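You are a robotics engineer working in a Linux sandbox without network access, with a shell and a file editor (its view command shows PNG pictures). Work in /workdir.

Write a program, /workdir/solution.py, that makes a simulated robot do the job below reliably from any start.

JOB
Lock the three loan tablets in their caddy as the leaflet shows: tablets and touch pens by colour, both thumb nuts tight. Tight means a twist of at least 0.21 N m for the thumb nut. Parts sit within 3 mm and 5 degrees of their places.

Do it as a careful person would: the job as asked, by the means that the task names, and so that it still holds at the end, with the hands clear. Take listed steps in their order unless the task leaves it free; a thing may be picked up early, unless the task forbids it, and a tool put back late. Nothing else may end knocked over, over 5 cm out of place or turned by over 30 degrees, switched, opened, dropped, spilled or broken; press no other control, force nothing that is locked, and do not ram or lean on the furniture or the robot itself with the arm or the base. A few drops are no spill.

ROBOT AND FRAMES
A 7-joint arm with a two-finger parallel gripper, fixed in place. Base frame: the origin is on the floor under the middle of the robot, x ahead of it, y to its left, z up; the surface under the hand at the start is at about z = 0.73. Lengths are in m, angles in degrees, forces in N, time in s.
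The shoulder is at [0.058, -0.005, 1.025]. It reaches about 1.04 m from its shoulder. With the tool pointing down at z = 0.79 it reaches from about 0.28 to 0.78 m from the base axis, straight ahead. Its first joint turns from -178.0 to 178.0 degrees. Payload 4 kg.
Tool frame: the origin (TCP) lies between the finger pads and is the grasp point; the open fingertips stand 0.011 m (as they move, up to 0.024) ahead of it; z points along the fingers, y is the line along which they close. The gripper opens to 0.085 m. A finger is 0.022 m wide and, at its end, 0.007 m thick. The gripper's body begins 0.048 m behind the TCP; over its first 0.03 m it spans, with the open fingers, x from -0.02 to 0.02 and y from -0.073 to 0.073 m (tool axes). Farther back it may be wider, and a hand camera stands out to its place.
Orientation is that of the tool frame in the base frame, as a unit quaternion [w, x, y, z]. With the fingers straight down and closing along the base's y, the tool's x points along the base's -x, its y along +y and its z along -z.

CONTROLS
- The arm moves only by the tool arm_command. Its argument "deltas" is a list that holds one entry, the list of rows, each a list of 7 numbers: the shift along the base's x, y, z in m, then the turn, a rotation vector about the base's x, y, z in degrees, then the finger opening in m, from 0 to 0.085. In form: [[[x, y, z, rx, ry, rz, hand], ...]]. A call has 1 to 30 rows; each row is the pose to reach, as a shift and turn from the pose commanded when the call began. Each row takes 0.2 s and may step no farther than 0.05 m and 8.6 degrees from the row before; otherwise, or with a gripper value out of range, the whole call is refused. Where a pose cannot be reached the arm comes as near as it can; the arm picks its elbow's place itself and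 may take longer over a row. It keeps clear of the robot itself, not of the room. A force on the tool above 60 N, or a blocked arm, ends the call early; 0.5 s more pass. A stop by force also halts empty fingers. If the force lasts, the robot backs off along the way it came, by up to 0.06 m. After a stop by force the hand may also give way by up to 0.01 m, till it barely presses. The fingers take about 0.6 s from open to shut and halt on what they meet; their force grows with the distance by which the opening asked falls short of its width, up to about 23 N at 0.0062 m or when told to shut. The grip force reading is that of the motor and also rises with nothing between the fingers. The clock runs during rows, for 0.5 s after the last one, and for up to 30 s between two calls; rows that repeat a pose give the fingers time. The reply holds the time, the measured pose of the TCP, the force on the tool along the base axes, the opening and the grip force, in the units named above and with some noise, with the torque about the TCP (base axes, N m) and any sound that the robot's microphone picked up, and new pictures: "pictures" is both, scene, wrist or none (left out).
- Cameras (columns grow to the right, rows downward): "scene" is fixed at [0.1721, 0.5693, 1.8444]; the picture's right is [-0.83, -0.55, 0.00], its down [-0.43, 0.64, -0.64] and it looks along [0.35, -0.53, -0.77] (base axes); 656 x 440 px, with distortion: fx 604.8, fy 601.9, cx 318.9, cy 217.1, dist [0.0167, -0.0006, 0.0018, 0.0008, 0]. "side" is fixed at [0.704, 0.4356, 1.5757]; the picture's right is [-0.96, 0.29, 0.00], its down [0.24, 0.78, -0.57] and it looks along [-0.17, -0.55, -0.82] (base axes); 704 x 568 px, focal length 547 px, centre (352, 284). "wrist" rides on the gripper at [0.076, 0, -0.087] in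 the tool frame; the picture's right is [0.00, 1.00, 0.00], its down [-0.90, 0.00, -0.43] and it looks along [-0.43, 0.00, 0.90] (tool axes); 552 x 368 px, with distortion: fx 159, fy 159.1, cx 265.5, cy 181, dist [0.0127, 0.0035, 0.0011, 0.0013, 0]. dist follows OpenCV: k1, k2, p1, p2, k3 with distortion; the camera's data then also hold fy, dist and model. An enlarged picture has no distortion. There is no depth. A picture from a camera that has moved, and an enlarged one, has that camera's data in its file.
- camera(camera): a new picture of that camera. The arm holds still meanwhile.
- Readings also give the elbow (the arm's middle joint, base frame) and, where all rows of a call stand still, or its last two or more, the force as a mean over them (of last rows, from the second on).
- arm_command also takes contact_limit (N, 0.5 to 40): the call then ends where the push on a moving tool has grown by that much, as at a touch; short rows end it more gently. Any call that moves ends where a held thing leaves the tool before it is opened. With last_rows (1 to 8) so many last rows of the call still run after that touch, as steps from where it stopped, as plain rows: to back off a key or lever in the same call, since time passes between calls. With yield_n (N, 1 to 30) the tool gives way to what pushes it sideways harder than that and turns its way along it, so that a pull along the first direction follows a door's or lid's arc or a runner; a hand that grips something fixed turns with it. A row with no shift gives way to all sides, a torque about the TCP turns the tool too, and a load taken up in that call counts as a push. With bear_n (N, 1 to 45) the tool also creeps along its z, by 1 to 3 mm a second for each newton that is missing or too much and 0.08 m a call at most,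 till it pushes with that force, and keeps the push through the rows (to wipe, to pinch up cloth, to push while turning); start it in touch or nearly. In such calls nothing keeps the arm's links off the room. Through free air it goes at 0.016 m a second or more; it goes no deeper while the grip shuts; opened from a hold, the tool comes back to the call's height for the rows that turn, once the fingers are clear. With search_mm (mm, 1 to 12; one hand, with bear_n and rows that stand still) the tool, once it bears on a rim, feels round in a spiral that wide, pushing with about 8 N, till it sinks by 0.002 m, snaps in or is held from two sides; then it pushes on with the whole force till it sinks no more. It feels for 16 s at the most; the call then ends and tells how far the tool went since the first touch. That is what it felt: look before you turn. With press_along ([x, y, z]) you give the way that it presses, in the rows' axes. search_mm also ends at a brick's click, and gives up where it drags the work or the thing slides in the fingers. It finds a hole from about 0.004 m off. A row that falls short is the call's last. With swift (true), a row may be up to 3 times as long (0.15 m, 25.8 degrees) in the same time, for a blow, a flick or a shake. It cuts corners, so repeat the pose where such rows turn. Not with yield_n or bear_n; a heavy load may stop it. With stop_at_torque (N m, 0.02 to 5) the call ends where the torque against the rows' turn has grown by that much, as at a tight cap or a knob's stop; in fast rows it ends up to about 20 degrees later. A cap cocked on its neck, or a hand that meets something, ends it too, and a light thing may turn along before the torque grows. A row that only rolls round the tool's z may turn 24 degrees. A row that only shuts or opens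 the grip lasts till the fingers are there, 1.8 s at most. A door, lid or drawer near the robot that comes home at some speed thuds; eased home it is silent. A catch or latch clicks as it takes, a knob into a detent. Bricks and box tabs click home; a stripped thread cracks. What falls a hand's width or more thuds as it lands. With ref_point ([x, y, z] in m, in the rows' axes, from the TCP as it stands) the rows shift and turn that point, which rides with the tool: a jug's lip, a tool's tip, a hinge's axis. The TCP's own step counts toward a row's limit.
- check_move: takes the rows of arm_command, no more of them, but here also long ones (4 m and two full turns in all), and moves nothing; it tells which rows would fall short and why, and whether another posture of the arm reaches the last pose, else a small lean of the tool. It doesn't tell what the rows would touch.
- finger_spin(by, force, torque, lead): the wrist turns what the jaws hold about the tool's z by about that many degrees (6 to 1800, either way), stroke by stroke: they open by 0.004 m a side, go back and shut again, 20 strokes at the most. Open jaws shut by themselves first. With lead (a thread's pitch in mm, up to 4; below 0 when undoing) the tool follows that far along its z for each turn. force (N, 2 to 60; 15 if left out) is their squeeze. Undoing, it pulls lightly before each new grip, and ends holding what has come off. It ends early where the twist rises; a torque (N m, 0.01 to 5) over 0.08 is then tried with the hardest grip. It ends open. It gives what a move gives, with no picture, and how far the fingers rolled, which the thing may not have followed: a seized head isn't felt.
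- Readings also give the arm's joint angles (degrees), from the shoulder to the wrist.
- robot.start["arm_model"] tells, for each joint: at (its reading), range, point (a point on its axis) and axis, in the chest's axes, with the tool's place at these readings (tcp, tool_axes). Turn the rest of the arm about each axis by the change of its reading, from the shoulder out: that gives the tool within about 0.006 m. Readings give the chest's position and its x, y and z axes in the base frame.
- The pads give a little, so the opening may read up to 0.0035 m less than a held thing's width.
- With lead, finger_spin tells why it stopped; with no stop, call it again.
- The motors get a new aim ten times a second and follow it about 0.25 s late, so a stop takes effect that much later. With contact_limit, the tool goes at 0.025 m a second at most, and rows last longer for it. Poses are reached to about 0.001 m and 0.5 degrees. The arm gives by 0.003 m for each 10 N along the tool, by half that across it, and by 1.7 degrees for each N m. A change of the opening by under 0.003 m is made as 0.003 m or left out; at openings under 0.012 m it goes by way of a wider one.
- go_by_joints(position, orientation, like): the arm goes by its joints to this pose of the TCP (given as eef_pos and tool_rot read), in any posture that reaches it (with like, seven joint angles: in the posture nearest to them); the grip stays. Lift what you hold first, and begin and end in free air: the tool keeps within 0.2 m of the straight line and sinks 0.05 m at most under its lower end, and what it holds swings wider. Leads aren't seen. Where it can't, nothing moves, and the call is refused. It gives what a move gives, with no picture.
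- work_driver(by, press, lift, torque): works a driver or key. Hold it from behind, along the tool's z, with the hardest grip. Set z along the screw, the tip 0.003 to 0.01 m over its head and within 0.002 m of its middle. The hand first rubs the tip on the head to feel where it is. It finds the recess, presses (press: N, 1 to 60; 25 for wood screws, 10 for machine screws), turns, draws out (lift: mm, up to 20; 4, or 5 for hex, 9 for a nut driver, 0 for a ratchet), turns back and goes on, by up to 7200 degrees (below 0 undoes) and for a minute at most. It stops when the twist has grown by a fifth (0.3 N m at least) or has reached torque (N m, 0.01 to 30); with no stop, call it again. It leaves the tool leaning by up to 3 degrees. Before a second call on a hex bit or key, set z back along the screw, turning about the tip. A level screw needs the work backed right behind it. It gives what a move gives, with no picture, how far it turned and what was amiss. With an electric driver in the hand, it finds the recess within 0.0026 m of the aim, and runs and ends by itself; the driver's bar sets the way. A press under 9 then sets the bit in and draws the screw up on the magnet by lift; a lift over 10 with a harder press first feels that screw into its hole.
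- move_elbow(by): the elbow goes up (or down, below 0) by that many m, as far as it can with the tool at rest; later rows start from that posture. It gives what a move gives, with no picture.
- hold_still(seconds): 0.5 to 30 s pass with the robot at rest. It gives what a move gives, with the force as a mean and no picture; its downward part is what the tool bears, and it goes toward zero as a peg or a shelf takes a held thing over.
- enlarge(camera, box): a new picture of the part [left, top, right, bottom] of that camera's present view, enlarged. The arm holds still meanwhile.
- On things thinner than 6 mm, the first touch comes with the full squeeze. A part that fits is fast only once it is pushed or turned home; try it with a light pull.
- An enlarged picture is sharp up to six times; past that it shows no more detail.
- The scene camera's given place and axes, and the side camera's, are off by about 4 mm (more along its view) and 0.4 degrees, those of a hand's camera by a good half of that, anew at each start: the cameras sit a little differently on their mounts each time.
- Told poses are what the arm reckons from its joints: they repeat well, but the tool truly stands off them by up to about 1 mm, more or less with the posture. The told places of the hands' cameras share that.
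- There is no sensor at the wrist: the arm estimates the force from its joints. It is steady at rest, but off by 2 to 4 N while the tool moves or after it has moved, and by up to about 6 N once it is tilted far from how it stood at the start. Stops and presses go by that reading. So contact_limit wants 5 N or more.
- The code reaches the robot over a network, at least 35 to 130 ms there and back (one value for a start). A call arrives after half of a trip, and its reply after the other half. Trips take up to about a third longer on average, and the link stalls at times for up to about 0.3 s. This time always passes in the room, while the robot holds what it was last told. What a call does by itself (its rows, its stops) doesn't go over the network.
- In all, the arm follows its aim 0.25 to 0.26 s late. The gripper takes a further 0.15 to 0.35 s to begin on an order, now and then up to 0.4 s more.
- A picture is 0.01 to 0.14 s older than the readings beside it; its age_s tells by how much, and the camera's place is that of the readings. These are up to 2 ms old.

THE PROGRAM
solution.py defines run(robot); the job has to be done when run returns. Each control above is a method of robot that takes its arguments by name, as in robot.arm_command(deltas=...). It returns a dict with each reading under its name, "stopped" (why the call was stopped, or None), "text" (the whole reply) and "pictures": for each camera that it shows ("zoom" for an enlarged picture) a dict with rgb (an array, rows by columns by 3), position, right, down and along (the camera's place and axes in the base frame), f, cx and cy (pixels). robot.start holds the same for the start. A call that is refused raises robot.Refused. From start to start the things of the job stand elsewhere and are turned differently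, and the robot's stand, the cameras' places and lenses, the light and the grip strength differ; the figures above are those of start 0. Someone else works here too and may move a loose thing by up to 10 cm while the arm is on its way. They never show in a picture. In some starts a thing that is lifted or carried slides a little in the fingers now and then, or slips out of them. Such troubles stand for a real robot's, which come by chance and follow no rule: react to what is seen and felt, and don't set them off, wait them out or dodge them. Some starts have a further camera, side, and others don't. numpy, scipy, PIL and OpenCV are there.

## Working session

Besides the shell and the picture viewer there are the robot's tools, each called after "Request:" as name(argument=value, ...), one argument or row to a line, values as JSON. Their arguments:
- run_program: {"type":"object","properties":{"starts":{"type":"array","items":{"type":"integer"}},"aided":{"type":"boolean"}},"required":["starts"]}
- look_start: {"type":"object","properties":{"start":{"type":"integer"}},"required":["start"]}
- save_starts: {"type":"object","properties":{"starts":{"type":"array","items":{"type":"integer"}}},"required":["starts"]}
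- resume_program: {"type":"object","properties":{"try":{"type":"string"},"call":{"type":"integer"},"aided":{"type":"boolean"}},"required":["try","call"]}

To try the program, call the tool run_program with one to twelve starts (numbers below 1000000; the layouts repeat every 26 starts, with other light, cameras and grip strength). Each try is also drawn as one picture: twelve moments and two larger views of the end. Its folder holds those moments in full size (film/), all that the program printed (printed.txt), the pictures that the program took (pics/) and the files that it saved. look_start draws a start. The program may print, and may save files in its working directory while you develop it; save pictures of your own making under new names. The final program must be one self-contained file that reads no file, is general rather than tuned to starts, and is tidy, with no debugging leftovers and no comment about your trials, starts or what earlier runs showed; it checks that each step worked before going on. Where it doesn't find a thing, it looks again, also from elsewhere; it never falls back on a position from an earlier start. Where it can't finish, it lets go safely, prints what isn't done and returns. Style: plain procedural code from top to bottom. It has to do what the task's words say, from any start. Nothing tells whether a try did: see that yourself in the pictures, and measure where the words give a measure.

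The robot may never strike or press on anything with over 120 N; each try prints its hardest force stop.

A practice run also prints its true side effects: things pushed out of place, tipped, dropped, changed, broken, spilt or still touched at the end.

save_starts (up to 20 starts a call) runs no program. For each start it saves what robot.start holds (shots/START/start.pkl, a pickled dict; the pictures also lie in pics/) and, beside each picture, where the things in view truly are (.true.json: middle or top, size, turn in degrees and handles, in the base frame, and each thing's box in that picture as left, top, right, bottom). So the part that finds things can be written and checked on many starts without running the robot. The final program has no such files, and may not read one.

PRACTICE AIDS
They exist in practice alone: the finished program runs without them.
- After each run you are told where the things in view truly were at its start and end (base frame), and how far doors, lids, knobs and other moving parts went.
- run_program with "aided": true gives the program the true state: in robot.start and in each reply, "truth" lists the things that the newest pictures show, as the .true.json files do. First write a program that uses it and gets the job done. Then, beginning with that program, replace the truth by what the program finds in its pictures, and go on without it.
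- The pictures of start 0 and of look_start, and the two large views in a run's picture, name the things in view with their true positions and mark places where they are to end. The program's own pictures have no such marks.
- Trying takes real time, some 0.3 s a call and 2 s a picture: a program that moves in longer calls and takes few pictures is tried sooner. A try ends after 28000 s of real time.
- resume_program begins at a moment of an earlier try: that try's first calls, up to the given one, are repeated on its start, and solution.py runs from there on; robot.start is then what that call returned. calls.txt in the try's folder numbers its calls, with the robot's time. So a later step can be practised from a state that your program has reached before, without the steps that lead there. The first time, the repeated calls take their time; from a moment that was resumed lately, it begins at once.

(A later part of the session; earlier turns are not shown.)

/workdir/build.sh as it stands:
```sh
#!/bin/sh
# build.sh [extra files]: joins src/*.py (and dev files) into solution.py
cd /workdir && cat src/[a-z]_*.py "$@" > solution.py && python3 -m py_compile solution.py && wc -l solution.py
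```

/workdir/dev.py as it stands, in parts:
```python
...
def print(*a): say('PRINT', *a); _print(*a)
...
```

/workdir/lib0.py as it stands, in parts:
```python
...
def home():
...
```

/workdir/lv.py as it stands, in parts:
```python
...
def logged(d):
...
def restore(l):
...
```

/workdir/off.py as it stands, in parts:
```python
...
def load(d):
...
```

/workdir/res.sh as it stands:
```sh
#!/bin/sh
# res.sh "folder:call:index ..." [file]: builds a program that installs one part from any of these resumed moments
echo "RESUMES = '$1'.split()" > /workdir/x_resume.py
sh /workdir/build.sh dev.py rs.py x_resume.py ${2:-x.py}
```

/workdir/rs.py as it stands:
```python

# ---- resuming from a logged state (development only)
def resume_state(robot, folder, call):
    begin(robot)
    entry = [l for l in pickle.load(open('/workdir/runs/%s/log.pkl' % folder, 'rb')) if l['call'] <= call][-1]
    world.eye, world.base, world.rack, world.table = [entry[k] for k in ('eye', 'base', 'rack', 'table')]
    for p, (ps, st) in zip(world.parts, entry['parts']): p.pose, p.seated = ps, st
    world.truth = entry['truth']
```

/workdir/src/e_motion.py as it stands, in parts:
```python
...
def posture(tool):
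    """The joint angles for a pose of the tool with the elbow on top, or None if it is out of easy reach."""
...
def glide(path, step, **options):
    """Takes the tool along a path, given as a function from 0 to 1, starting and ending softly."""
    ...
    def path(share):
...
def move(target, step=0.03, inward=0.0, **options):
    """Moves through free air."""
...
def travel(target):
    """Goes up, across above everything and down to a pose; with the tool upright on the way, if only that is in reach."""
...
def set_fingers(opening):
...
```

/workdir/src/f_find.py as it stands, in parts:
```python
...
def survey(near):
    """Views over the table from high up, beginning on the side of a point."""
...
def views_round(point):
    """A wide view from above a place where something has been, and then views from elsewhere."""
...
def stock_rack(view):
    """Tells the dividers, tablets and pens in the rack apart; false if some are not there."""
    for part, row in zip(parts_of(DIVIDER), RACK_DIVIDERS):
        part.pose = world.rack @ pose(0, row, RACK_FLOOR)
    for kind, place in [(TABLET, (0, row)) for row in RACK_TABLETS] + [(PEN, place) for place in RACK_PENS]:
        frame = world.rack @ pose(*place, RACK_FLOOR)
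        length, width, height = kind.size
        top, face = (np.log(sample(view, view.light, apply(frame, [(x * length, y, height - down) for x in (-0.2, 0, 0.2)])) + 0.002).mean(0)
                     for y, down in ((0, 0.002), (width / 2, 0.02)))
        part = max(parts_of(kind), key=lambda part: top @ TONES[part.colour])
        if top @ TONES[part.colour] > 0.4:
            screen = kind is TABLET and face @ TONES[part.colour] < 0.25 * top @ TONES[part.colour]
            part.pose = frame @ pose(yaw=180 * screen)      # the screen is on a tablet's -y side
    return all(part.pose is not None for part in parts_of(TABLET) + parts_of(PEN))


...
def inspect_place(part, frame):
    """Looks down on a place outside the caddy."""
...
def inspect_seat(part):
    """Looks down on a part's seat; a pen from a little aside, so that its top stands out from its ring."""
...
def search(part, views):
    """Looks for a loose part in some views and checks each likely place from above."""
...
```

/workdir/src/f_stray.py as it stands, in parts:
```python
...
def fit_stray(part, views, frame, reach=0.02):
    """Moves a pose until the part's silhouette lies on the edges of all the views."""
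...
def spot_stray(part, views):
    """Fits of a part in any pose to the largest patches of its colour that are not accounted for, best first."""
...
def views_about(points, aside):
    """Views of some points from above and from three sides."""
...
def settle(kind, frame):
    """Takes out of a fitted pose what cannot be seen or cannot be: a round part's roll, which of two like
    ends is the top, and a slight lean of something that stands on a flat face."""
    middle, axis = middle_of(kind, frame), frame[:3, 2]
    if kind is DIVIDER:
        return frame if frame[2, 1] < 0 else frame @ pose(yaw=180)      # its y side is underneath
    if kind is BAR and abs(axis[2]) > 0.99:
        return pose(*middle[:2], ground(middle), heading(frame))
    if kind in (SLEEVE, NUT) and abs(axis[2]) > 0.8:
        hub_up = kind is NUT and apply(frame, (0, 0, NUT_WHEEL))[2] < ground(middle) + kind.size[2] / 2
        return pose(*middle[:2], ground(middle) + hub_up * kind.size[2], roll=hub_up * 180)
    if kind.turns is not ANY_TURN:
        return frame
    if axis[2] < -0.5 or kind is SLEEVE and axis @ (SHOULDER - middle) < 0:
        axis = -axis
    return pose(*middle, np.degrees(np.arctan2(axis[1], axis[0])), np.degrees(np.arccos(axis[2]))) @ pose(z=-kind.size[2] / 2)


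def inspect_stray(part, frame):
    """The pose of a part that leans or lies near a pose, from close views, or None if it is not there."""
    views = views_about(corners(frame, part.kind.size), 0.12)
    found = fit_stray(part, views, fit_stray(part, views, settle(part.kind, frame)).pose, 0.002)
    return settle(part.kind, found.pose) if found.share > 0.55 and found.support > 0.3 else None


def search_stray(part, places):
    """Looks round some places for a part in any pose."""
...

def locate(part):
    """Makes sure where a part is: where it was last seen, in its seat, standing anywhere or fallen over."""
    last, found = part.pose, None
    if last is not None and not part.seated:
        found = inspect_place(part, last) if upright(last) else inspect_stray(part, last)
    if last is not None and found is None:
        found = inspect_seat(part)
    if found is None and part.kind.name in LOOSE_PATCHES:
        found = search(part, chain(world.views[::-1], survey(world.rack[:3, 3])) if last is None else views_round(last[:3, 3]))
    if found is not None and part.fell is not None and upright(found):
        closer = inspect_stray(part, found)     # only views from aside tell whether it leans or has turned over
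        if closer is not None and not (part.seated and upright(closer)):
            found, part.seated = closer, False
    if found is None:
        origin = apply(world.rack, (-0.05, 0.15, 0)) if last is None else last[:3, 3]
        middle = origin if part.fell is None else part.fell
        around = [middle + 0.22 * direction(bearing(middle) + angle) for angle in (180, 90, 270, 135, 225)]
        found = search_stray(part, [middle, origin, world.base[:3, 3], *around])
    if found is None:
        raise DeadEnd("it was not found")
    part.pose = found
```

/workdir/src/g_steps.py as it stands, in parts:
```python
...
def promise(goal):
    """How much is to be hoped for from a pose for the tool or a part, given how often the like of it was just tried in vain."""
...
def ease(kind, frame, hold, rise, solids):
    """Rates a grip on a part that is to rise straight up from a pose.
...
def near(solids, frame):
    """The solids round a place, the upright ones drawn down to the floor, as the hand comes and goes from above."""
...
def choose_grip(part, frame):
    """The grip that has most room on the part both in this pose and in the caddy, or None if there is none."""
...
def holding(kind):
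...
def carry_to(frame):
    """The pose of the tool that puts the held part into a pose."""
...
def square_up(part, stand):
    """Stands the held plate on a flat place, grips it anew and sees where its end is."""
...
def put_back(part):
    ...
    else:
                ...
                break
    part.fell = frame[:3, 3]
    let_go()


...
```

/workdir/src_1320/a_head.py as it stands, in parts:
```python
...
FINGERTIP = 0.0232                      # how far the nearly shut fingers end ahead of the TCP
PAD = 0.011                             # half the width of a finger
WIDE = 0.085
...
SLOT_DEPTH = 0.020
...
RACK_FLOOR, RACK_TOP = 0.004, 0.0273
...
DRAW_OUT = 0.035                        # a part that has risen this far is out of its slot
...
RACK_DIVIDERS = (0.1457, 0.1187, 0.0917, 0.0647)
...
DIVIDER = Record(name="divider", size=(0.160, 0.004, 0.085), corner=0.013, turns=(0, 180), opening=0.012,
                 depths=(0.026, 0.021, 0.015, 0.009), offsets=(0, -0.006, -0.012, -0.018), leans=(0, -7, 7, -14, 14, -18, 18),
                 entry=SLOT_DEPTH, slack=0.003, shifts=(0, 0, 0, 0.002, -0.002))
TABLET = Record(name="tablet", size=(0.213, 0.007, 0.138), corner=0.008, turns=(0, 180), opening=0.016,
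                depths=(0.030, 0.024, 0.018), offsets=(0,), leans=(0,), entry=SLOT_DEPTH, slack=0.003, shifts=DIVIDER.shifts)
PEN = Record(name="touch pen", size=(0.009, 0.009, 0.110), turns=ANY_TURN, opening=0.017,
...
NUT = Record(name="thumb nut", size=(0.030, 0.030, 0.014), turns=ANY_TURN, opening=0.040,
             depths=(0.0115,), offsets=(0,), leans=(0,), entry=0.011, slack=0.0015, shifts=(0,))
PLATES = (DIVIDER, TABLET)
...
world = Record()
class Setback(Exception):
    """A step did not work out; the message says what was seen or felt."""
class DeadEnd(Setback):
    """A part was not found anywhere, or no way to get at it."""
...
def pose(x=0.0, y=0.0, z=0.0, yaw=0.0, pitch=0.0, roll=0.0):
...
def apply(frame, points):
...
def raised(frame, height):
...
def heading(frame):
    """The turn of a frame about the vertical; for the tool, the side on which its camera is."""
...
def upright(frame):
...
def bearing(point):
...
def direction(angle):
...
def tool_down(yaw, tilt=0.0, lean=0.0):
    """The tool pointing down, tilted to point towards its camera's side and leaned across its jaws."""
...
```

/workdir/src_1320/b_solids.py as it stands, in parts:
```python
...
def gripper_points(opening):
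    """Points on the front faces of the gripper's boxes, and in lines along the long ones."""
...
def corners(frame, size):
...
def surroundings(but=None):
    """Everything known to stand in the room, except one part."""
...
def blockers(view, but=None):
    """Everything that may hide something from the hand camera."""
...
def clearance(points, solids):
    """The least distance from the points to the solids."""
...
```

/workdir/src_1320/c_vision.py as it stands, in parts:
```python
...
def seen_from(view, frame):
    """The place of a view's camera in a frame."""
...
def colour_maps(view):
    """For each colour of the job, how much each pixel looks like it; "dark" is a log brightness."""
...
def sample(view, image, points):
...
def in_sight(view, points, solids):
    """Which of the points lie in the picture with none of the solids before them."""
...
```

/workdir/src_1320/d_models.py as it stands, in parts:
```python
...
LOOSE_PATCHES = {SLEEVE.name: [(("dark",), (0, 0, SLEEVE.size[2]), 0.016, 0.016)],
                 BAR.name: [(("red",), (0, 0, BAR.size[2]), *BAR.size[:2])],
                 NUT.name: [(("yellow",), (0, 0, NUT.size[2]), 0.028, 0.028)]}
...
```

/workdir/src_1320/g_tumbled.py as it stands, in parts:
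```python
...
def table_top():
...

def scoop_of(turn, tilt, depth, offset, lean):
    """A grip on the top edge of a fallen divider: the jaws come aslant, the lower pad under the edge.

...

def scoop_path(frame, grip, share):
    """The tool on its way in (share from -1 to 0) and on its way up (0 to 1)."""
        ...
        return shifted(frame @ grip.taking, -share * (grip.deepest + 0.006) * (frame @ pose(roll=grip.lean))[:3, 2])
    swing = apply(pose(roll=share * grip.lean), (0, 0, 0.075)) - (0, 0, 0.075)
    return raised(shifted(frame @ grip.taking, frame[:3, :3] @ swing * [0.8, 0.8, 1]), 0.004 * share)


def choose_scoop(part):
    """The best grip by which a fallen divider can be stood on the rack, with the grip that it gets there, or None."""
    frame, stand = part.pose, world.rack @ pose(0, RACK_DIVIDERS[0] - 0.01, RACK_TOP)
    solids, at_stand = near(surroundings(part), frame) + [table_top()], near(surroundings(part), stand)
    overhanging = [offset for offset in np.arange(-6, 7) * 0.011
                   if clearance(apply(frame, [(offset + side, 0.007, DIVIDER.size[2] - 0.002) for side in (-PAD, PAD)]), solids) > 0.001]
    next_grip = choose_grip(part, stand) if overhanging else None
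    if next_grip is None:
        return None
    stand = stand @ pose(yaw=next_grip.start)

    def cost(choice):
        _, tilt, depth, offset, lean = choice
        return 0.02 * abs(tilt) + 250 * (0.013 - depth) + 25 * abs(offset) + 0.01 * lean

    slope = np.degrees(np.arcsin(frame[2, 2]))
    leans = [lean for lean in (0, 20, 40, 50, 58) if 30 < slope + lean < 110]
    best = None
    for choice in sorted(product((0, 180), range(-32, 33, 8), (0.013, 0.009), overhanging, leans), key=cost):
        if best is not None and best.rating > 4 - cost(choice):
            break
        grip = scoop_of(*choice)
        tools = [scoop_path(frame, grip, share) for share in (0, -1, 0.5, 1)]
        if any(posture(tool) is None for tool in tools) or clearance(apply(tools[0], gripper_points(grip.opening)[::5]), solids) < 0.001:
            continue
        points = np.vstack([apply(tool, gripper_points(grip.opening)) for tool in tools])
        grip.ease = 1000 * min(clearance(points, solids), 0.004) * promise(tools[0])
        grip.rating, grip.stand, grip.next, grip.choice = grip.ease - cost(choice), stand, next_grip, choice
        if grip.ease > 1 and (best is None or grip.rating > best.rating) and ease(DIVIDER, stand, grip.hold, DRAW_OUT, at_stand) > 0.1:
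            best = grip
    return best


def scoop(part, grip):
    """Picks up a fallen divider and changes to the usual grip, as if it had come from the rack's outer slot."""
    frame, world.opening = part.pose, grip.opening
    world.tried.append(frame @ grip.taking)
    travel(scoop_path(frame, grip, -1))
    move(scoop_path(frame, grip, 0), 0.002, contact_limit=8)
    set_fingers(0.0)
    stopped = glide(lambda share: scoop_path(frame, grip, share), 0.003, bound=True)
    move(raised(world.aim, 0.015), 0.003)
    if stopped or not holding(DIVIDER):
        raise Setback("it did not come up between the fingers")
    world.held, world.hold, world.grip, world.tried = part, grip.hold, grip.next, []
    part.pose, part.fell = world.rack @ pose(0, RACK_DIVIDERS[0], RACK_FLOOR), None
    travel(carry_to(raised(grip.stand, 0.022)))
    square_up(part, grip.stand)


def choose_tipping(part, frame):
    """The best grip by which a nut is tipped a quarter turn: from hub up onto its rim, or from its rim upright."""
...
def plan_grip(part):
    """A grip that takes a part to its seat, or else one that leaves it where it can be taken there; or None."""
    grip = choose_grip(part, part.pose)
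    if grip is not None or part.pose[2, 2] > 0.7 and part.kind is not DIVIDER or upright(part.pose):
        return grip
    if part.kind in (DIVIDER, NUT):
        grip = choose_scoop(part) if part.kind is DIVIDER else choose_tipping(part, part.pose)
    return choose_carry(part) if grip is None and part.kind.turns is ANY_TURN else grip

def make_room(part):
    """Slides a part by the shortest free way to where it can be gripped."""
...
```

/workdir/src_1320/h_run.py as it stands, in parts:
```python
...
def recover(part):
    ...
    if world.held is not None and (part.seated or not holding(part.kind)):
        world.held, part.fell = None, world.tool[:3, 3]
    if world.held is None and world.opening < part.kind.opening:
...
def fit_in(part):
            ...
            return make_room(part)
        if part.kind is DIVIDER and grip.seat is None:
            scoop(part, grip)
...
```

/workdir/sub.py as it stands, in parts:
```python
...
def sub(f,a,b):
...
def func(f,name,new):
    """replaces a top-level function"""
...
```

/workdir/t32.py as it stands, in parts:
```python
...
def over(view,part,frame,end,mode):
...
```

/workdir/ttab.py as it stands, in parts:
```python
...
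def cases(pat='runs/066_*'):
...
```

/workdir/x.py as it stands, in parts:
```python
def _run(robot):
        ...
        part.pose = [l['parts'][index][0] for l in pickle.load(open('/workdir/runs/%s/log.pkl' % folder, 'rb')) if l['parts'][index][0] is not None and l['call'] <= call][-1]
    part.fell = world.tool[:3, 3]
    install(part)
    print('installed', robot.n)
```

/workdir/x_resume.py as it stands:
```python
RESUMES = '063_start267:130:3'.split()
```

```bash
cd /workdir && export OMP_NUM_THREADS=1 OPENBLAS_NUM_THREADS=1; cat > p.py <<'EOF'
from sub import *
sub('f_stray','''    if kind is DIVIDER:
        return frame if frame[2, 1] < 0 else frame @ pose(yaw=180)      # its y side is underneath
''','')
func('f_stray','inspect_stray','''
def right_way_round(part, views, frame):
    """Of the four poses in which a tablet has the same shape, the one with its coloured back on the y side
    and its top up or, if it lies flat, its ends as they were before."""
    middle = frame @ pose(z=TABLET.size[2] / 2)
    points = apply(middle, list(product((-0.07, 0, 0.07), (0,), (-0.04, 0, 0.04))))
    back = sum((sample(view, colour_maps(view)[part.colour], points) - 0.5) @ in_sight(view, points, blockers(view, part))
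               * seen_from(view, middle)[1] for view in views)
    middle = middle @ pose(yaw=180 * (back < 0))
    before = part.pose if part.fell is None else part.fell
    return middle @ pose(pitch=180 * (2 * middle[2, 2] + middle[:3, 0] @ before[:3, 0] < 0)) @ pose(z=-TABLET.size[2] / 2)


def inspect_stray(part, frame):
    """The pose of a part that leans or lies near a pose, from close views, or None if it is not there."""
    views = views_about(corners(frame, part.kind.size), 0.12)
    found = fit_stray(part, views, fit_stray(part, views, settle(part.kind, frame)).pose, 0.002)
    if found.share < 0.55 or found.support < 0.3:
        return None
    return right_way_round(part, views, found.pose) if part.kind is TABLET else settle(part.kind, found.pose)
''')
func('f_stray','locate','''
def locate(part):
    """Makes sure where a part is: where it was last seen, in its seat, standing anywhere or fallen over."""
    last, found = part.pose, None
    if last is not None and not part.seated:
        found = inspect_place(part, last) if upright(last) else inspect_stray(part, last)
    if last is not None and found is None:
        found = inspect_seat(part)
    if found is None and part.kind.name in LOOSE_PATCHES:
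        found = search(part, chain(world.views[::-1], survey(world.rack[:3, 3])) if last is None else views_round(last[:3, 3]))
    if found is not None and part.fell is not None and upright(found):
        closer = inspect_stray(part, found)     # only views from aside tell whether it leans or has turned over
        if closer is None and part.kind in PLATES:
            closer = search_stray(part, [found[:3, 3]])
        if closer is not None and not (part.seated and upright(closer)):
            found, part.seated = closer, False
    if found is None:
        origin = apply(world.rack, (-0.05, 0.15, 0)) if last is None else last[:3, 3]
        middle = origin if part.fell is None else part.fell[:3, 3]
        around = [middle + 0.22 * direction(bearing(middle) + angle) for angle in (180, 90, 270, 135, 225)]
        found = search_stray(part, [middle, origin, world.base[:3, 3], *around])
    if found is None:
        raise DeadEnd("it was not found")
    part.pose = found
    if upright(found) and norm((found - world.base @ part.seat)[:3, 3]) < 0.004:
        part.seated = True
''')
sub('g_steps','part.fell = frame[:3, 3]','part.fell = part.pose')
sub('h_run','world.held, part.fell = None, world.tool[:3, 3]','world.held, part.fell = None, world.tool @ inv(world.hold) @ pose(yaw=-world.grip.start)')
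sub('h_run','if part.kind is DIVIDER and grip.seat is None:','if part.kind in PLATES and grip.seat is None:')
func('g_tumbled','scoop_of','''
def scoop_of(kind, turn, tilt, depth, offset, lean):
    """A grip on the top edge of a plate that lies on its y side: the jaws come aslant, the lower pad under the edge.

    As they shut and rise, the plate swings up on its bottom edge until it lies between the pads."""
    _, width, height = kind.size
    slant, deepest = np.radians(lean), depth + PAD * abs(np.sin(np.radians(tilt)))
    opening = max(kind.opening, (width + 0.002 + deepest * np.sin(slant)) / np.cos(slant))
    edge, tool = pose(offset, 0, height), pose(z=-depth) @ tool_down(turn, tilt) @ pose(z=-FINGERTIP)
    taking = edge @ pose(0, width / 2, roll=lean) @ pose(0, 0.0012 - opening / 2) @ tool
    return Record(opening=round(opening, 3), lean=lean, deepest=deepest, lever=np.array([0, 0, height - 0.01]),
                  taking=taking, hold=pose(yaw=turn) @ edge @ tool, seat=None)
''')
sub('g_tumbled','''    swing = apply(pose(roll=share * grip.lean), (0, 0, 0.075)) - (0, 0, 0.075)
''','''    swing = apply(pose(roll=share * grip.lean), grip.lever) - grip.lever
''')
func('g_tumbled','choose_scoop','''
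def choose_scoop(part):
    """The best grip by which a fallen plate can be stood on the rack, with the grip that it gets there, or None."""
    kind, flip = part.kind, 180 * (part.pose[2, 1] > 0)
    frame = part.pose @ pose(yaw=flip)
    stand = world.rack @ pose(0, RACK_DIVIDERS[0] - 0.01, RACK_TOP, 180 * (world.rack[:, 0] @ world.base[:, 0] < 0))
    solids, at_stand = near(surroundings(part), frame) + [table_top()], near(surroundings(part), stand)
    overhanging = [offset for offset in np.linspace(-1, 1, 13) * kind.leeway
                   if clearance(apply(frame, [(offset + side, kind.size[1] / 2 + 0.005, kind.size[2] - 0.002) for side in (-PAD, PAD)]), solids) > 0.001]
    next_grip = choose_grip(part, stand) if overhanging else None
    if next_grip is None:
        return None
    stand = stand @ pose(yaw=next_grip.start)
    turns = kind.turns if kind is DIVIDER else [next_grip.seat + flip]

    def cost(choice):
        _, tilt, depth, offset, lean = choice
        return 0.02 * abs(tilt) + 250 * (0.013 - depth) + 25 * abs(offset) + 0.01 * lean

    slope = np.degrees(np.arcsin(frame[2, 2]))
    leans = [lean for lean in (0, 20, 40, 50, 58) if 30 < slope + lean < 110]
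    best = None
    for choice in sorted(product(turns, range(-32, 33, 8), (0.013, 0.009), overhanging, leans), key=cost):
        if best is not None and best.rating > 4 - cost(choice):
            break
        grip = scoop_of(kind, *choice)
        tools = [scoop_path(frame, grip, share) for share in (0, -1, 0.5, 1)]
        if any(posture(tool) is None for tool in tools) or clearance(apply(tools[0], gripper_points(grip.opening)[::5]), solids) < 0.001:
            continue
        points = np.vstack([apply(tool, gripper_points(grip.opening)) for tool in tools])
        grip.ease = 1000 * min(clearance(points, solids), 0.004) * promise(tools[0])
        grip.rating, grip.frame, grip.stand, grip.next, grip.choice = grip.ease - cost(choice), frame, stand, next_grip, choice
        if grip.ease > 1 and (best is None or grip.rating > best.rating) and ease(kind, stand, grip.hold, DRAW_OUT, at_stand) > 0.1:
            best = grip
    return best
''')
func('g_tumbled','scoop','''
def scoop(part, grip):
    """Picks up a fallen plate and changes to the usual grip, as if it had come from the rack."""
    frame, world.opening = grip.frame, grip.opening
    world.tried.append(frame @ grip.taking)
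    travel(scoop_path(frame, grip, -1))
    move(scoop_path(frame, grip, 0), 0.002, contact_limit=8)
    set_fingers(0.0)
    stopped = glide(lambda share: scoop_path(frame, grip, share), 0.003, bound=True)
    move(raised(world.aim, 0.015), 0.003)
    if stopped or not holding(part.kind):
        raise Setback("it did not come up between the fingers")
    world.held, world.hold, world.grip, world.tried = part, grip.hold, grip.next, []
    part.pose, part.fell = part.home @ pose(yaw=heading(grip.stand) - heading(part.home) - grip.next.start), None
    travel(carry_to(raised(grip.stand, 0.022)))
    square_up(part, grip.stand)
''')
sub('g_tumbled','''part.pose[2, 2] > 0.7 and part.kind is not DIVIDER or upright(part.pose):
        return grip
    if part.kind in (DIVIDER, NUT):
        grip = choose_scoop(part) if part.kind is DIVIDER else choose_tipping(part, part.pose)
''','''part.pose[2, 2] > 0.7 and part.kind not in PLATES or upright(part.pose):
        return grip
    if part.kind in PLATES:
        return choose_scoop(part)
    if part.kind is NUT:
        grip = choose_tipping(part, part.pose)
''')
sub('a_head','''entry=SLOT_DEPTH, slack=0.003, shifts=(0, 0, 0, 0.002, -0.002))''','''entry=SLOT_DEPTH, slack=0.003, shifts=(0, 0, 0, 0.002, -0.002), leeway=0.066)''')
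sub('a_head','''depths=(0.030, 0.024, 0.018), offsets=(0,), leans=(0,), entry=SLOT_DEPTH, slack=0.003, shifts=DIVIDER.shifts)''','''depths=(0.030, 0.024, 0.018, 0.012), offsets=(0,), leans=(0, -7, 7, -14, 14),
                entry=SLOT_DEPTH, slack=0.003, shifts=DIVIDER.shifts, leeway=0.024)''')
sub('f_find','''        part.pose = world.rack @ pose(0, row, RACK_FLOOR)
''','''        part.pose, part.home = (world.rack @ pose(0, slot, RACK_FLOOR) for slot in (row, RACK_DIVIDERS[0]))
''')
sub('f_find','''            part.pose = frame @ pose(yaw=180 * screen)''','''            part.pose = part.home = frame @ pose(yaw=180 * screen)''')
sub('rs.py','''    part.fell = world.tool[:3, 3]
''','''    L = pickle.load(open('/workdir/runs/%s/log.pkl' % folder, 'rb'))
    part.home = [l['parts'][index][0] for l in L if l['parts'][index][0] is not None][0] if index > 3 else world.rack @ pose(0, RACK_DIVIDERS[0], RACK_FLOOR)
    part.fell = pose(*world.tool[:3, 3], heading(world.tool) + 180 * (part.home[:3, 0] @ direction(heading(world.tool)) < 0))
''')
EOF
python3 p.py; cat > ttab2.py <<'EOF'
from ttab import *
def one(c):
    d,idx,n=c; L=logged(d); ns=[k for k in range(n,n+4) if L[k]['tag']=='search_stray/views_about']
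    V=[restore(L[k]) for k in ns]; part=world.parts[idx]; t=time.time()
    import os
    fn='/tmp/tab_%s_%d.npy'%(d[5:],n)
    if not os.path.exists(fn): np.save(fn,right_way_round(part,V,spot_stray(part,V)[0].pose))
    part.pose=np.load(fn); part.seated=False; world.opening=WIDE
    r=inv(world.rack)@part.pose
    out='%s %d mid %s x %s y %s z %s'%(d[5:],idx,(apply(r,(0,0,.069))*1000).round(),r[:3,0],r[:3,1],r[:3,2])
    g=plan_grip(part)
    if g: out+=' GRIP %s %s ease %.1f'%(g.choice,g.seat,g.ease)
    else:
        class Stop(Exception): pass
        def tr(t): raise Stop()
        globals()['travel']=tr
        import off; off.travel=tr
        try: off.make_room(part)
        except Stop: out+=' SLIDE to %s'%((apply(inv(world.rack)@world.tried[-1],(0,0,.069))*1000).round(),)
        except DeadEnd: out+=' DEAD'
    return out+' %.0fs'%(time.time()-t)
if __name__=='__main__':
    with Pool(2) as P:
        for o in P.imap(one,list(cases(*sys.argv[1:2]))): print(o,flush=True)
EOF
python3 ttab2.py; python3 tplan.py > /tmp/plan_new.txt; grep -c FAIL /tmp/plan_new.txt; cut -c1-230 /tmp/plan_new.txt | head -8
```

```text
066_start0 6 mid [-16.  58.  30.] x [ 1.   -0.01  0.  ] y [ 0.   -0.03 -1.  ] z [ 0.01  1.   -0.03] SLIDE to [-16. 103.  30.] 24s
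066_start1 5 mid [  67. -123.   13.] x [ 1.   -0.07 -0.01] y [-0.02 -0.16 -0.99] z [ 0.07  0.98 -0.16] DEAD 23s
066_start10 4 mid [ 1. 18. 91.] x [1. 0. 0.] y [-0.    0.98  0.2 ] z [-0.   -0.2   0.98] GRIP (8, 0.012, 0, 0) 0 ease 3.6 11s
066_start13 4 mid [ 1. 14. 96.] x [ 1. -0.  0.] y [-0.    0.98  0.22] z [-0.   -0.22  0.98] GRIP (0, 0.018, 0, -7) 0 ease 4.0 11s
066_start18 4 mid [-25. -12. 111.] x [-1.   -0.    0.01] y [ 0.   -0.99 -0.14] z [ 0.01 -0.14  0.99] GRIP (-16, 0.03, 0, 0) 180 ease 3.3 11s
066_start18 5 mid [ 16. -16.  95.] x [1.   0.   0.01] y [-0.    0.97 -0.26] z [-0.01  0.26  0.97] GRIP (16, 0.018, 0, 14) 0 ease 3.9 17s
066_start18 6 mid [  19. -398.   93.] x [ 1.    0.07 -0.  ] y [-0.06  0.95  0.31] z [ 0.02 -0.31  0.95] GRIP (np.int64(180), 8, 0.013, np.float64(0.024), 20) None ease 4.0 16s
066_start2 6 mid [ 50. -68.  27.] x [ 0.93 -0.37 -0.06] y [-0.02  0.12 -0.99] z [0.38 0.92 0.1 ] SLIDE to [   2. -135.   27.] 38s
066_start6 5 mid [ -24. -355.   87.] x [ 1.   -0.03 -0.  ] y [0.03 0.89 0.45] z [-0.01 -0.45  0.89] GRIP (40, 0.024, 0, -14) 0 ease 3.2 13s
066_start8 4 mid [ -1. 107.  31.] x [ 1. -0. -0.] y [-0.   -0.02 -1.  ] z [ 0.    1.   -0.02] GRIP (np.int64(0), 16, 0.013, np.float64(-0.008000000000000002), 58) None ease 4.0 11s
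1
 0  d32,26,-18,L-7:3.3 d32,21,-18:3.3 d24,26,0,L-7:3.9 d8,21,-18,L-18:3.7 t16,30,0:4.0 t8,30,0:4.0 t16,30,0:3.9 P8,28,0:4.0 P8,28,0:3.9 P0,28,-4:3.9 s16,15,0:3.5 s8,22,-8:4.0 l0,9,0,L-4:3.9 N8,11,0:3.9 N0,11,0:4.0 28s
 1  d32,21,-18:3.4 d32,26,-18,L-7:3.4 d24,26,0,L-7:3.8 d8,21,-18,L-18:3.7 t16,30,0:3.7 t16,30,0:3.6 t24,30,0:3.7 P8,28,0:4.0 P8,28,0:3.9 P8,28,0:3.8 s24,22,0:4.0 s8,22,0:3.7 l32,9,0:3.6 N32,11,0:3.3 N8,11,0:4.0 30s
 2  d32,26,-18,L-7:3.0 d40,26,-18,L-7:3.1 d24,26,0,L-7:3.9 d8,21,-18,L-18:3.6 t16,30,0:4.0 t0,30,0:4.0 t16,30,0:4.0 P16,28,0:3.9 P16,28,0:3.8 P8,28,0:3.9 s0,22,0:4.0 s0,22,0:4.0 l0,9,0:3.8 N-8,11,0:4.0 N0,11,0:4.0 22s
 3  d32,26,-18,L-7:3.0 d40,26,-18,L-7:3.1 d16,26,-6,L-7:3.9 d8,21,-18,L-18:3.6 t-16,30,0:3.3 t0,30,0:3.1 t-8,30,0:3.2 P8,10,0:3.7 P16,10,0:2.8 P0,28,-4:3.0 s0,22,0:4.0 s16,22,0:4.0 l0,9,0:3.7 N-8,11,0:4.0 N0,11,0:3.9 48s
 4  d32,26,-18,L-7:3.1 d40,26,-18,L-7:3.1 d24,26,0,L-7:3.9 d8,21,-18,L-18:3.6 t16,30,0:4.0 t0,30,0:4.0 t16,30,0:4.0 P16,28,0:4.0 P16,28,0:3.8 P8,28,0:3.9 s0,22,0:4.0 s0,22,0:4.0 l16,9,0:3.6 N0,11,0:4.0 N0,11,0:4.0 25s
 5  d32,26,-18,L-7:3.3 d32,26,-18,L-7:3.1 d24,26,0,L-7:3.9 d8,21,-18,L-18:3.6 t16,30,0:4.0 t0,30,0:3.9 t16,30,0:4.0 P16,28,0:3.9 P16,28,0:3.8 P8,28,0:3.9 s0,22,0:4.0 s0,22,0:4.0 l0,9,0:3.8 N0,11,0:4.0 N0,11,0:3.8 24s
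 6  d32,21,-18:3.0 d40,26,-18,L-7:3.0 d16,26,-6,L-7:3.9 d8,21,-18,L-18:3.6 t16,30,0:4.0 t0,30,0:4.0 t16,30,0:4.0 P8,28,0:3.9 P16,28,0:3.9 P8,28,0:4.0 s24,22,0:3.9 s0,22,0:4.0 l0,9,0:3.8 N0,11,0:4.0 N0,11,0:4.0 28s
 7  d32,26,-18,L-7:3.4 d32,26,-18,L-7:3.4 d24,26,0,L-7:3.9 d8,21,-18,L-18:3.7 t16,30,0:4.0 t16,30,0:3.9 t16,30,0:3.8 P16,28,0:3.8 P24,28,0:3.9 P8,28,0:3.8 s16,22,-4:3.9 s0,22,0:4.0 l8,9,0:3.8 N16,11,0:3.8 N0,11,0:4.0 22sTraceback (most recent call last):
  File "/workdir/p.py", line 143, in <module>
    sub('rs.py','''    part.fell = world.tool[:3, 3]
    ~~~^^^^^^^^^^^^^^^^^^^^^^^^^^^^^^^^^^^^^^^^^^^^^
    ''','''    L = pickle.load(open('/workdir/runs/%s/log.pkl' % folder, 'rb'))
    ^^^^^^^^^^^^^^^^^^^^^^^^^^^^^^^^^^^^^^^^^^^^^^^^^^^^^^^^^^^^^^^^^^^^^^^^^^^
        part.home = [l['parts'][index][0] for l in L if l['parts'][index][0] is not None][0] if index > 3 else world.rack @ pose(0, RACK_DIVIDERS[0], RACK_FLOOR)
        ^^^^^^^^^^^^^^^^^^^^^^^^^^^^^^^^^^^^^^^^^^^^^^^^^^^^^^^^^^^^^^^^^^^^^^^^^^^^^^^^^^^^^^^^^^^^^^^^^^^^^^^^^^^^^^^^^^^^^^^^^^^^^^^^^^^^^^^^^^^^^^^^^^^^^^^^^
        part.fell = pose(*world.tool[:3, 3], heading(world.tool) + 180 * (part.home[:3, 0] @ direction(heading(world.tool)) < 0))
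        ^^^^^^^^^^^^^^^^^^^^^^^^^^^^^^^^^^^^^^^^^^^^^^^^^^^^^^^^^^^^^^^^^^^^^^^^^^^^^^^^^^^^^^^^^^^^^^^^^^^^^^^^^^^^^^^^^^^^^^^^^
    ''')
    ^^^^
  File "/workdir/sub.py", line 4, in sub
    s=open(f).read(); assert s.count(a)==1,(f,a,s.count(a)); open(f,'w').write(s.replace(a,b))
                             ^^^^^^^^^^^^^
AssertionError: ('rs.py', '    part.fell = world.tool[:3, 3]\n', 0)
```

```bash
cd /workdir && export OMP_NUM_THREADS=1 OPENBLAS_NUM_THREADS=1; grep FAIL /tmp/plan_new.txt | cut -c1-260; cat > p.py <<'EOF'
from sub import *
func('f_stray','right_way_round','''
def right_way_round(part, views, frame):
    """Of the four poses in which a tablet has the same shape, the one with its ends as they were before
    and its top up or, if it lies flat, its coloured back on the y side."""
    middle, before = frame @ pose(z=TABLET.size[2] / 2), part.pose if part.fell is None else part.fell
    middle = middle @ pose(yaw=180 * (middle[:3, 0] @ before[:3, 0] < 0))
    points = apply(middle, list(product((-0.07, 0, 0.07), (0,), (-0.04, 0, 0.04))))
    back = sum((sample(view, colour_maps(view)[part.colour], points) - 0.5) @ in_sight(view, points, blockers(view, part))
               * seen_from(view, middle)[1] for view in views)
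    right = middle[2, 2] > 0 if abs(middle[2, 2]) > 0.7 else back > 0
    return middle @ pose(roll=0 if right else 180) @ pose(z=-TABLET.size[2] / 2)
''')
sub('x.py','''    part.fell = world.tool[:3, 3]
''','''    L = pickle.load(open('/workdir/runs/%s/log.pkl' % folder, 'rb'))
    part.home = [l['parts'][index][0] for l in L if l['parts'][index][0] is not None][0] if index > 3 else world.rack @ pose(0, RACK_DIVIDERS[0], RACK_FLOOR)
    part.fell = pose(*world.tool[:3, 3], heading(world.tool) + 180 * (part.home[:3, 0] @ direction(heading(world.tool)) < 0))
''')
EOF
python3 p.py; sh res.sh "066_start0:261:6 066_start2:218:6 066_start6:209:5 066_start8:158:4 066_start10:131:4 066_start13:128:4 066_start18:360:6"
```

```text
24  d32,26,-18,L-7:3.0 d40,26,-18,L-7:3.1 d16,26,-6,L-7:3.9 d8,21,-18,L-18:3.6 t16,30,0:4.0 t0,30,0:4.0 t16,30,0:4.0 P16,28,0:3.9 P16,28,0:3.8 P8,28,0:3.9 s0,22,0:4.0 s0,22,0:3.9 FAIL(lock bar) N0,11,0:4.0 N0,11,0:4.0 17s
2099 solution.py
```

Request:
resume_program(
  try="066_start8",
  call=158,
  aided=true,
)

```text
start 8: the program ran to its end; ended at 564 s after 67 calls; force stops 0; side effects: none; picture: runs/068_start8/film.png
truly, at the start (base frame, m): caddy base middle [0.649, -0.213, 0.815], turned -86.0 degrees; loan tablet middle [0.655, 0.083, 0.803], turned -90.0 degrees; loan tablet middle [0.655, 0.115, 0.803], turned -90.0 degrees; loan tablet middle [0.655, 0.148, 0.803], turned -90.0 degrees; divider middle [0.655, 0.18, 0.776], turned -90.0 degrees; divider middle [0.655, 0.207, 0.776], turned -90.0 degrees; divider middle [0.655, 0.234, 0.776], turned -90.0 degrees; divider middle [0.655, 0.261, 0.776], turned -90.0 degrees; touch pen middle [0.68, 0.32, 0.789], turned -90.0 degrees; touch pen middle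 [0.72, 0.32, 0.789], turned -90.0 degrees; touch pen middle [0.76, 0.32, 0.789], turned -90.0 degrees; lock bar middle [0.627, -0.049, 0.736], turned -6.0 degrees; spacer sleeve middle [0.452, 0.151, 0.748], turned -150.0 degrees; spacer sleeve middle [0.549, 0.311, 0.748], turned -166.0 degrees; thumb nut middle [0.538, 0.037, 0.737], turned 14.0 degrees; thumb nut middle [0.59, 0.031, 0.737], turned -87.0 degrees
truly, at the end (base frame, m): caddy base middle [0.649, -0.213, 0.815], turned -86.0 degrees; loan tablet middle [0.655, 0.083, 0.803], turned -90.0 degrees; loan tablet middle [0.655, 0.115, 0.803], turned -90.0 degrees; loan tablet middle [0.659, -0.172, 0.805], turned -86.0 degrees; divider middle [0.661, -0.192, 0.778], turned -86.0 degrees; divider middle [0.664, -0.232, 0.778], turned -86.0 degrees; divider middle [0.658, -0.154, 0.779], turned -86.0 degrees; divider middle [0.666, -0.272, 0.778], turned -86.0 degrees; touch pen middle [0.68, 0.32, 0.789], turned -90.0 degrees; touch pen middle [0.72, 0.32, 0.789], turned -90.0 degrees; touch pen middle [0.76, 0.32, 0.789], turned -90.0 degrees; lock bar middle [0.627, -0.049, 0.736], turned -6.0 degrees; spacer sleeve middle [0.452, 0.151, 0.748], turned -150.0 degrees; spacer sleeve middle [0.549, 0.311, 0.748], turned -166.0 degrees; thumb nut middle [0.538, 0.037, 0.737], turned 14.0 degrees; thumb nut middle [0.59, 0.031, 0.737], turned -87.0 degrees
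installed 67
```

Request:
resume_program(
  try="066_start10",
  call=131,
  aided=true,
)

```text
start 10: the program ran to its end; ended at 457 s after 55 calls; force stops 0; side effects: none; picture: runs/069_start10/film.png
truly, at the start (base frame, m): caddy base middle [0.68, 0.251, 0.815], turned -66.0 degrees; loan tablet middle [0.511, 0.486, 0.803], turned -45.0 degrees; loan tablet middle [0.488, 0.509, 0.803], turned -45.0 degrees; loan tablet middle [0.465, 0.532, 0.803], turned -45.0 degrees; divider middle [0.442, 0.555, 0.776], turned -45.0 degrees; divider middle [0.423, 0.574, 0.776], turned -45.0 degrees; divider middle [0.404, 0.593, 0.776], turned -45.0 degrees; divider middle [0.385, 0.612, 0.776], turned -45.0 degrees; touch pen middle [0.361, 0.672, 0.789], turned -45.0 degrees; touch pen middle [0.389, 0.7, 0.789], turned -45.0 degrees; touch pen middle [0.417, 0.728, 0.789], turned -45.0 degrees; lock bar middle [0.585, 0.416, 0.736], turned 47.0 degrees; spacer sleeve middle [0.356, 0.399, 0.748], turned -151.0 degrees; spacer sleeve middle [0.327, 0.446, 0.748], turned 137.0 degrees; thumb nut middle [0.39, 0.244, 0.737], turned 142.0 degrees; thumb nut middle [0.513, 0.427, 0.737], turned 55.0 degrees
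truly, at the end (base frame, m): caddy base middle [0.679, 0.25, 0.815], turned -66.0 degrees; loan tablet middle [0.511, 0.486, 0.803], turned -45.0 degrees; loan tablet middle [0.489, 0.508, 0.803], turned -45.0 degrees; loan tablet middle [0.677, 0.293, 0.805], turned -66.0 degrees; divider middle [0.684, 0.275, 0.778], turned -66.0 degrees; divider middle [0.701, 0.237, 0.779], turned -66.0 degrees; divider middle [0.667, 0.311, 0.778], turned -66.0 degrees; divider middle [0.717, 0.202, 0.778], turned -66.0 degrees; touch pen middle [0.361, 0.672, 0.789], turned -45.0 degrees; touch pen middle [0.389, 0.7, 0.789], turned -45.0 degrees; touch pen middle [0.417, 0.728, 0.789], turned -45.0 degrees; lock bar middle [0.585, 0.416, 0.736], turned 47.0 degrees; spacer sleeve middle [0.356, 0.399, 0.748], turned -151.0 degrees; spacer sleeve middle [0.327, 0.446, 0.748], turned 137.0 degrees; thumb nut middle [0.39, 0.244, 0.737], turned 142.0 degrees; thumb nut middle [0.513, 0.427, 0.737], turned 55.0 degrees
installed 55
```

Request:
resume_program(
  try="066_start0",
  call=261,
  aided=true,
)

```text
start 0: the program ran to its end; ended at 888 s after 84 calls; force stops 0; side effects: none; picture: runs/070_start0/film.png
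truly, at the start (base frame, m): caddy base middle [0.627, -0.327, 0.815], turned -90.0 degrees; loan tablet middle [0.605, -0.017, 0.803], turned -90.0 degrees; loan tablet middle [0.605, 0.015, 0.803], turned -90.0 degrees; loan tablet middle [0.605, 0.048, 0.803], turned -90.0 degrees; divider middle [0.605, 0.08, 0.776], turned -90.0 degrees; divider middle [0.605, 0.107, 0.776], turned -90.0 degrees; divider middle [0.605, 0.134, 0.776], turned -90.0 degrees; divider middle [0.605, 0.161, 0.776], turned -90.0 degrees; touch pen middle [0.63, 0.22, 0.789], turned -90.0 degrees; touch pen middle [0.67, 0.22, 0.789], turned -90.0 degrees; touch pen middle [0.71, 0.22, 0.789], turned -90.0 degrees; lock bar middle [0.652, -0.162, 0.736], turned 9.0 degrees; spacer sleeve middle [0.744, 0.222, 0.748], turned 137.0 degrees; spacer sleeve middle [0.739, 0.18, 0.748], turned -32.0 degrees; thumb nut middle [0.429, -0.193, 0.737], turned 105.0 degrees; thumb nut middle [0.445, -0.104, 0.737], turned -85.0 degrees
truly, at the end (base frame, m): caddy base middle [0.628, -0.327, 0.815], turned -90.0 degrees; loan tablet middle [0.641, -0.327, 0.805], turned -90.0 degrees; loan tablet middle [0.641, -0.367, 0.805], turned -90.0 degrees; loan tablet middle [0.642, -0.287, 0.805], turned -90.0 degrees; divider middle [0.642, -0.307, 0.778], turned -90.0 degrees; divider middle [0.642, -0.347, 0.778], turned -90.0 degrees; divider middle [0.641, -0.267, 0.778], turned -90.0 degrees; divider middle [0.642, -0.388, 0.779], turned -90.0 degrees; touch pen middle [0.63, 0.22, 0.789], turned -90.0 degrees; touch pen middle [0.67, 0.22, 0.789], turned -90.0 degrees; touch pen middle [0.71, 0.22, 0.789], turned -90.0 degrees; lock bar middle [0.652, -0.162, 0.736], turned 9.0 degrees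; spacer sleeve middle [0.744, 0.222, 0.748], turned 137.0 degrees; spacer sleeve middle [0.739, 0.18, 0.748], turned -32.0 degrees; thumb nut middle [0.429, -0.193, 0.737], turned 105.0 degrees; thumb nut middle [0.445, -0.104, 0.737], turned -85.0 degrees
installed 84
```

Request:
resume_program(
  try="066_start2",
  call=218,
  aided=true,
)

```text
start 2: the program ran to its end; ended at 982 s after 179 calls; force stops 0; side effects: none; picture: runs/071_start2/film.png
truly, at the start (base frame, m): caddy base middle [0.606, -0.114, 0.815], turned -88.0 degrees; loan tablet middle [0.605, 0.183, 0.803], turned -90.0 degrees; loan tablet middle [0.605, 0.215, 0.803], turned -90.0 degrees; loan tablet middle [0.605, 0.248, 0.803], turned -90.0 degrees; divider middle [0.605, 0.28, 0.776], turned -90.0 degrees; divider middle [0.605, 0.307, 0.776], turned -90.0 degrees; divider middle [0.605, 0.334, 0.776], turned -90.0 degrees; divider middle [0.605, 0.361, 0.776], turned -90.0 degrees; touch pen middle [0.63, 0.42, 0.789], turned -90.0 degrees; touch pen middle [0.67, 0.42, 0.789], turned -90.0 degrees; touch pen middle [0.71, 0.42, 0.789], turned -90.0 degrees; lock bar middle [0.659, 0.066, 0.736], turned 172.0 degrees; spacer sleeve middle [0.565, 0.413, 0.748], turned -84.0 degrees; spacer sleeve middle [0.463, 0.388, 0.748], turned 166.0 degrees; thumb nut middle [0.302, 0.068, 0.737], turned 4.0 degrees; thumb nut middle [0.433, 0.052, 0.737], turned -160.0 degrees
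truly, at the end (base frame, m): caddy base middle [0.604, -0.114, 0.815], turned -87.0 degrees; loan tablet middle [0.618, -0.114, 0.805], turned -87.0 degrees; loan tablet middle [0.62, -0.154, 0.805], turned -87.0 degrees; loan tablet middle [0.615, -0.074, 0.805], turned -87.0 degrees; divider middle [0.617, -0.095, 0.779], turned -87.0 degrees; divider middle [0.619, -0.134, 0.778], turned -87.0 degrees; divider middle [0.615, -0.054, 0.778], turned -87.0 degrees; divider middle [0.621, -0.174, 0.778], turned -87.0 degrees; touch pen middle [0.63, 0.42, 0.789], turned -90.0 degrees; touch pen middle [0.67, 0.42, 0.789], turned -90.0 degrees; touch pen middle [0.71, 0.42, 0.789], turned -90.0 degrees; lock bar middle [0.659, 0.066, 0.736], turned 172.0 degrees; spacer sleeve middle [0.565, 0.413, 0.748], turned -84.0 degrees; spacer sleeve middle [0.463, 0.388, 0.748], turned 166.0 degrees; thumb nut middle [0.302, 0.068, 0.737], turned 4.0 degrees; thumb nut middle [0.433, 0.052, 0.737], turned -160.0 degrees
installed 179
```

Request:
resume_program(
  try="066_start6",
  call=209,
  aided=true,
)

```text
start 6: the program ran to its end; ended at 729 s after 87 calls; force stops 0; side effects: none; picture: runs/072_start6/film.png
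truly, at the start (base frame, m): caddy base middle [0.565, -0.172, 0.815], turned -92.0 degrees; loan tablet middle [0.605, 0.133, 0.803], turned -90.0 degrees; loan tablet middle [0.605, 0.165, 0.803], turned -90.0 degrees; loan tablet middle [0.605, 0.198, 0.803], turned -90.0 degrees; divider middle [0.605, 0.23, 0.776], turned -90.0 degrees; divider middle [0.605, 0.257, 0.776], turned -90.0 degrees; divider middle [0.605, 0.284, 0.776], turned -90.0 degrees; divider middle [0.605, 0.311, 0.776], turned -90.0 degrees; touch pen middle [0.63, 0.37, 0.789], turned -90.0 degrees; touch pen middle [0.67, 0.37, 0.789], turned -90.0 degrees; touch pen middle [0.71, 0.37, 0.789], turned -90.0 degrees; lock bar middle [0.654, 0.028, 0.736], turned -20.0 degrees; spacer sleeve middle [0.743, 0.212, 0.748], turned 162.0 degrees; spacer sleeve middle [0.377, 0.19, 0.748], turned -103.0 degrees; thumb nut middle [0.418, 0.105, 0.737], turned -11.0 degrees; thumb nut middle [0.467, -0.011, 0.737], turned -33.0 degrees
truly, at the end (base frame, m): caddy base middle [0.562, -0.173, 0.815], turned -92.0 degrees; loan tablet middle [0.576, -0.173, 0.805], turned -92.0 degrees; loan tablet middle [0.605, 0.165, 0.803], turned -90.0 degrees; loan tablet middle [0.578, -0.134, 0.805], turned -92.0 degrees; divider middle [0.576, -0.152, 0.779], turned -92.0 degrees; divider middle [0.575, -0.195, 0.779], turned -92.0 degrees; divider middle [0.578, -0.113, 0.778], turned -92.0 degrees; divider middle [0.574, -0.233, 0.778], turned -92.0 degrees; touch pen middle [0.63, 0.37, 0.789], turned -90.0 degrees; touch pen middle [0.67, 0.37, 0.789], turned -90.0 degrees; touch pen middle [0.71, 0.37, 0.789], turned -90.0 degrees; lock bar middle [0.654, 0.028, 0.736], turned -20.0 degrees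; spacer sleeve middle [0.743, 0.212, 0.748], turned 162.0 degrees; spacer sleeve middle [0.377, 0.19, 0.748], turned -103.0 degrees; thumb nut middle [0.418, 0.105, 0.737], turned -11.0 degrees; thumb nut middle [0.467, -0.011, 0.737], turned -33.0 degrees
installed 87
```

Request:
resume_program(
  try="066_start18",
  call=360,
  aided=true,
)

```text
start 18: the program ran to its end; ended at 1001 s after 55 calls; force stops 0; side effects: none; picture: runs/073_start18/film.png
truly, at the start (base frame, m): caddy base middle [0.267, -0.657, 0.815], turned -130.0 degrees; loan tablet middle [0.487, -0.44, 0.803], turned -135.0 degrees; loan tablet middle [0.51, -0.417, 0.803], turned -135.0 degrees; loan tablet middle [0.532, -0.394, 0.803], turned -135.0 degrees; divider middle [0.555, -0.371, 0.776], turned -135.0 degrees; divider middle [0.574, -0.352, 0.776], turned -135.0 degrees; divider middle [0.594, -0.333, 0.776], turned -135.0 degrees; divider middle [0.613, -0.314, 0.776], turned -135.0 degrees; touch pen middle [0.672, -0.29, 0.789], turned -135.0 degrees; touch pen middle [0.7, -0.318, 0.789], turned -135.0 degrees; touch pen middle [0.728, -0.346, 0.789], turned -135.0 degrees; lock bar middle [0.332, -0.502, 0.736], turned -50.0 degrees; spacer sleeve middle [0.675, -0.476, 0.748], turned 174.0 degrees; spacer sleeve middle [0.768, -0.484, 0.748], turned -100.0 degrees; thumb nut middle [0.218, -0.335, 0.737], turned -102.0 degrees; thumb nut middle [0.445, -0.528, 0.737], turned -124.0 degrees
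truly, at the end (base frame, m): caddy base middle [0.266, -0.654, 0.815], turned -131.0 degrees; loan tablet middle [0.276, -0.663, 0.805], turned -132.0 degrees; loan tablet middle [0.249, -0.693, 0.805], turned -131.0 degrees; loan tablet middle [0.303, -0.634, 0.805], turned -131.0 degrees; divider middle [0.29, -0.649, 0.778], turned -131.0 degrees; divider middle [0.264, -0.678, 0.779], turned -131.0 degrees; divider middle [0.315, -0.619, 0.779], turned -131.0 degrees; divider middle [0.236, -0.71, 0.779], turned -131.0 degrees; touch pen middle [0.672, -0.29, 0.789], turned -135.0 degrees; touch pen middle [0.7, -0.318, 0.789], turned -135.0 degrees; touch pen middle [0.728, -0.346, 0.789], turned -135.0 degrees; lock bar middle [0.332, -0.502, 0.736], turned -50.0 degrees; spacer sleeve middle [0.675, -0.476, 0.748], turned 174.0 degrees; spacer sleeve middle [0.768, -0.484, 0.748], turned -100.0 degrees; thumb nut middle [0.218, -0.335, 0.737], turned -102.0 degrees; thumb nut middle [0.445, -0.528, 0.737], turned -124.0 degrees
installed 55
```

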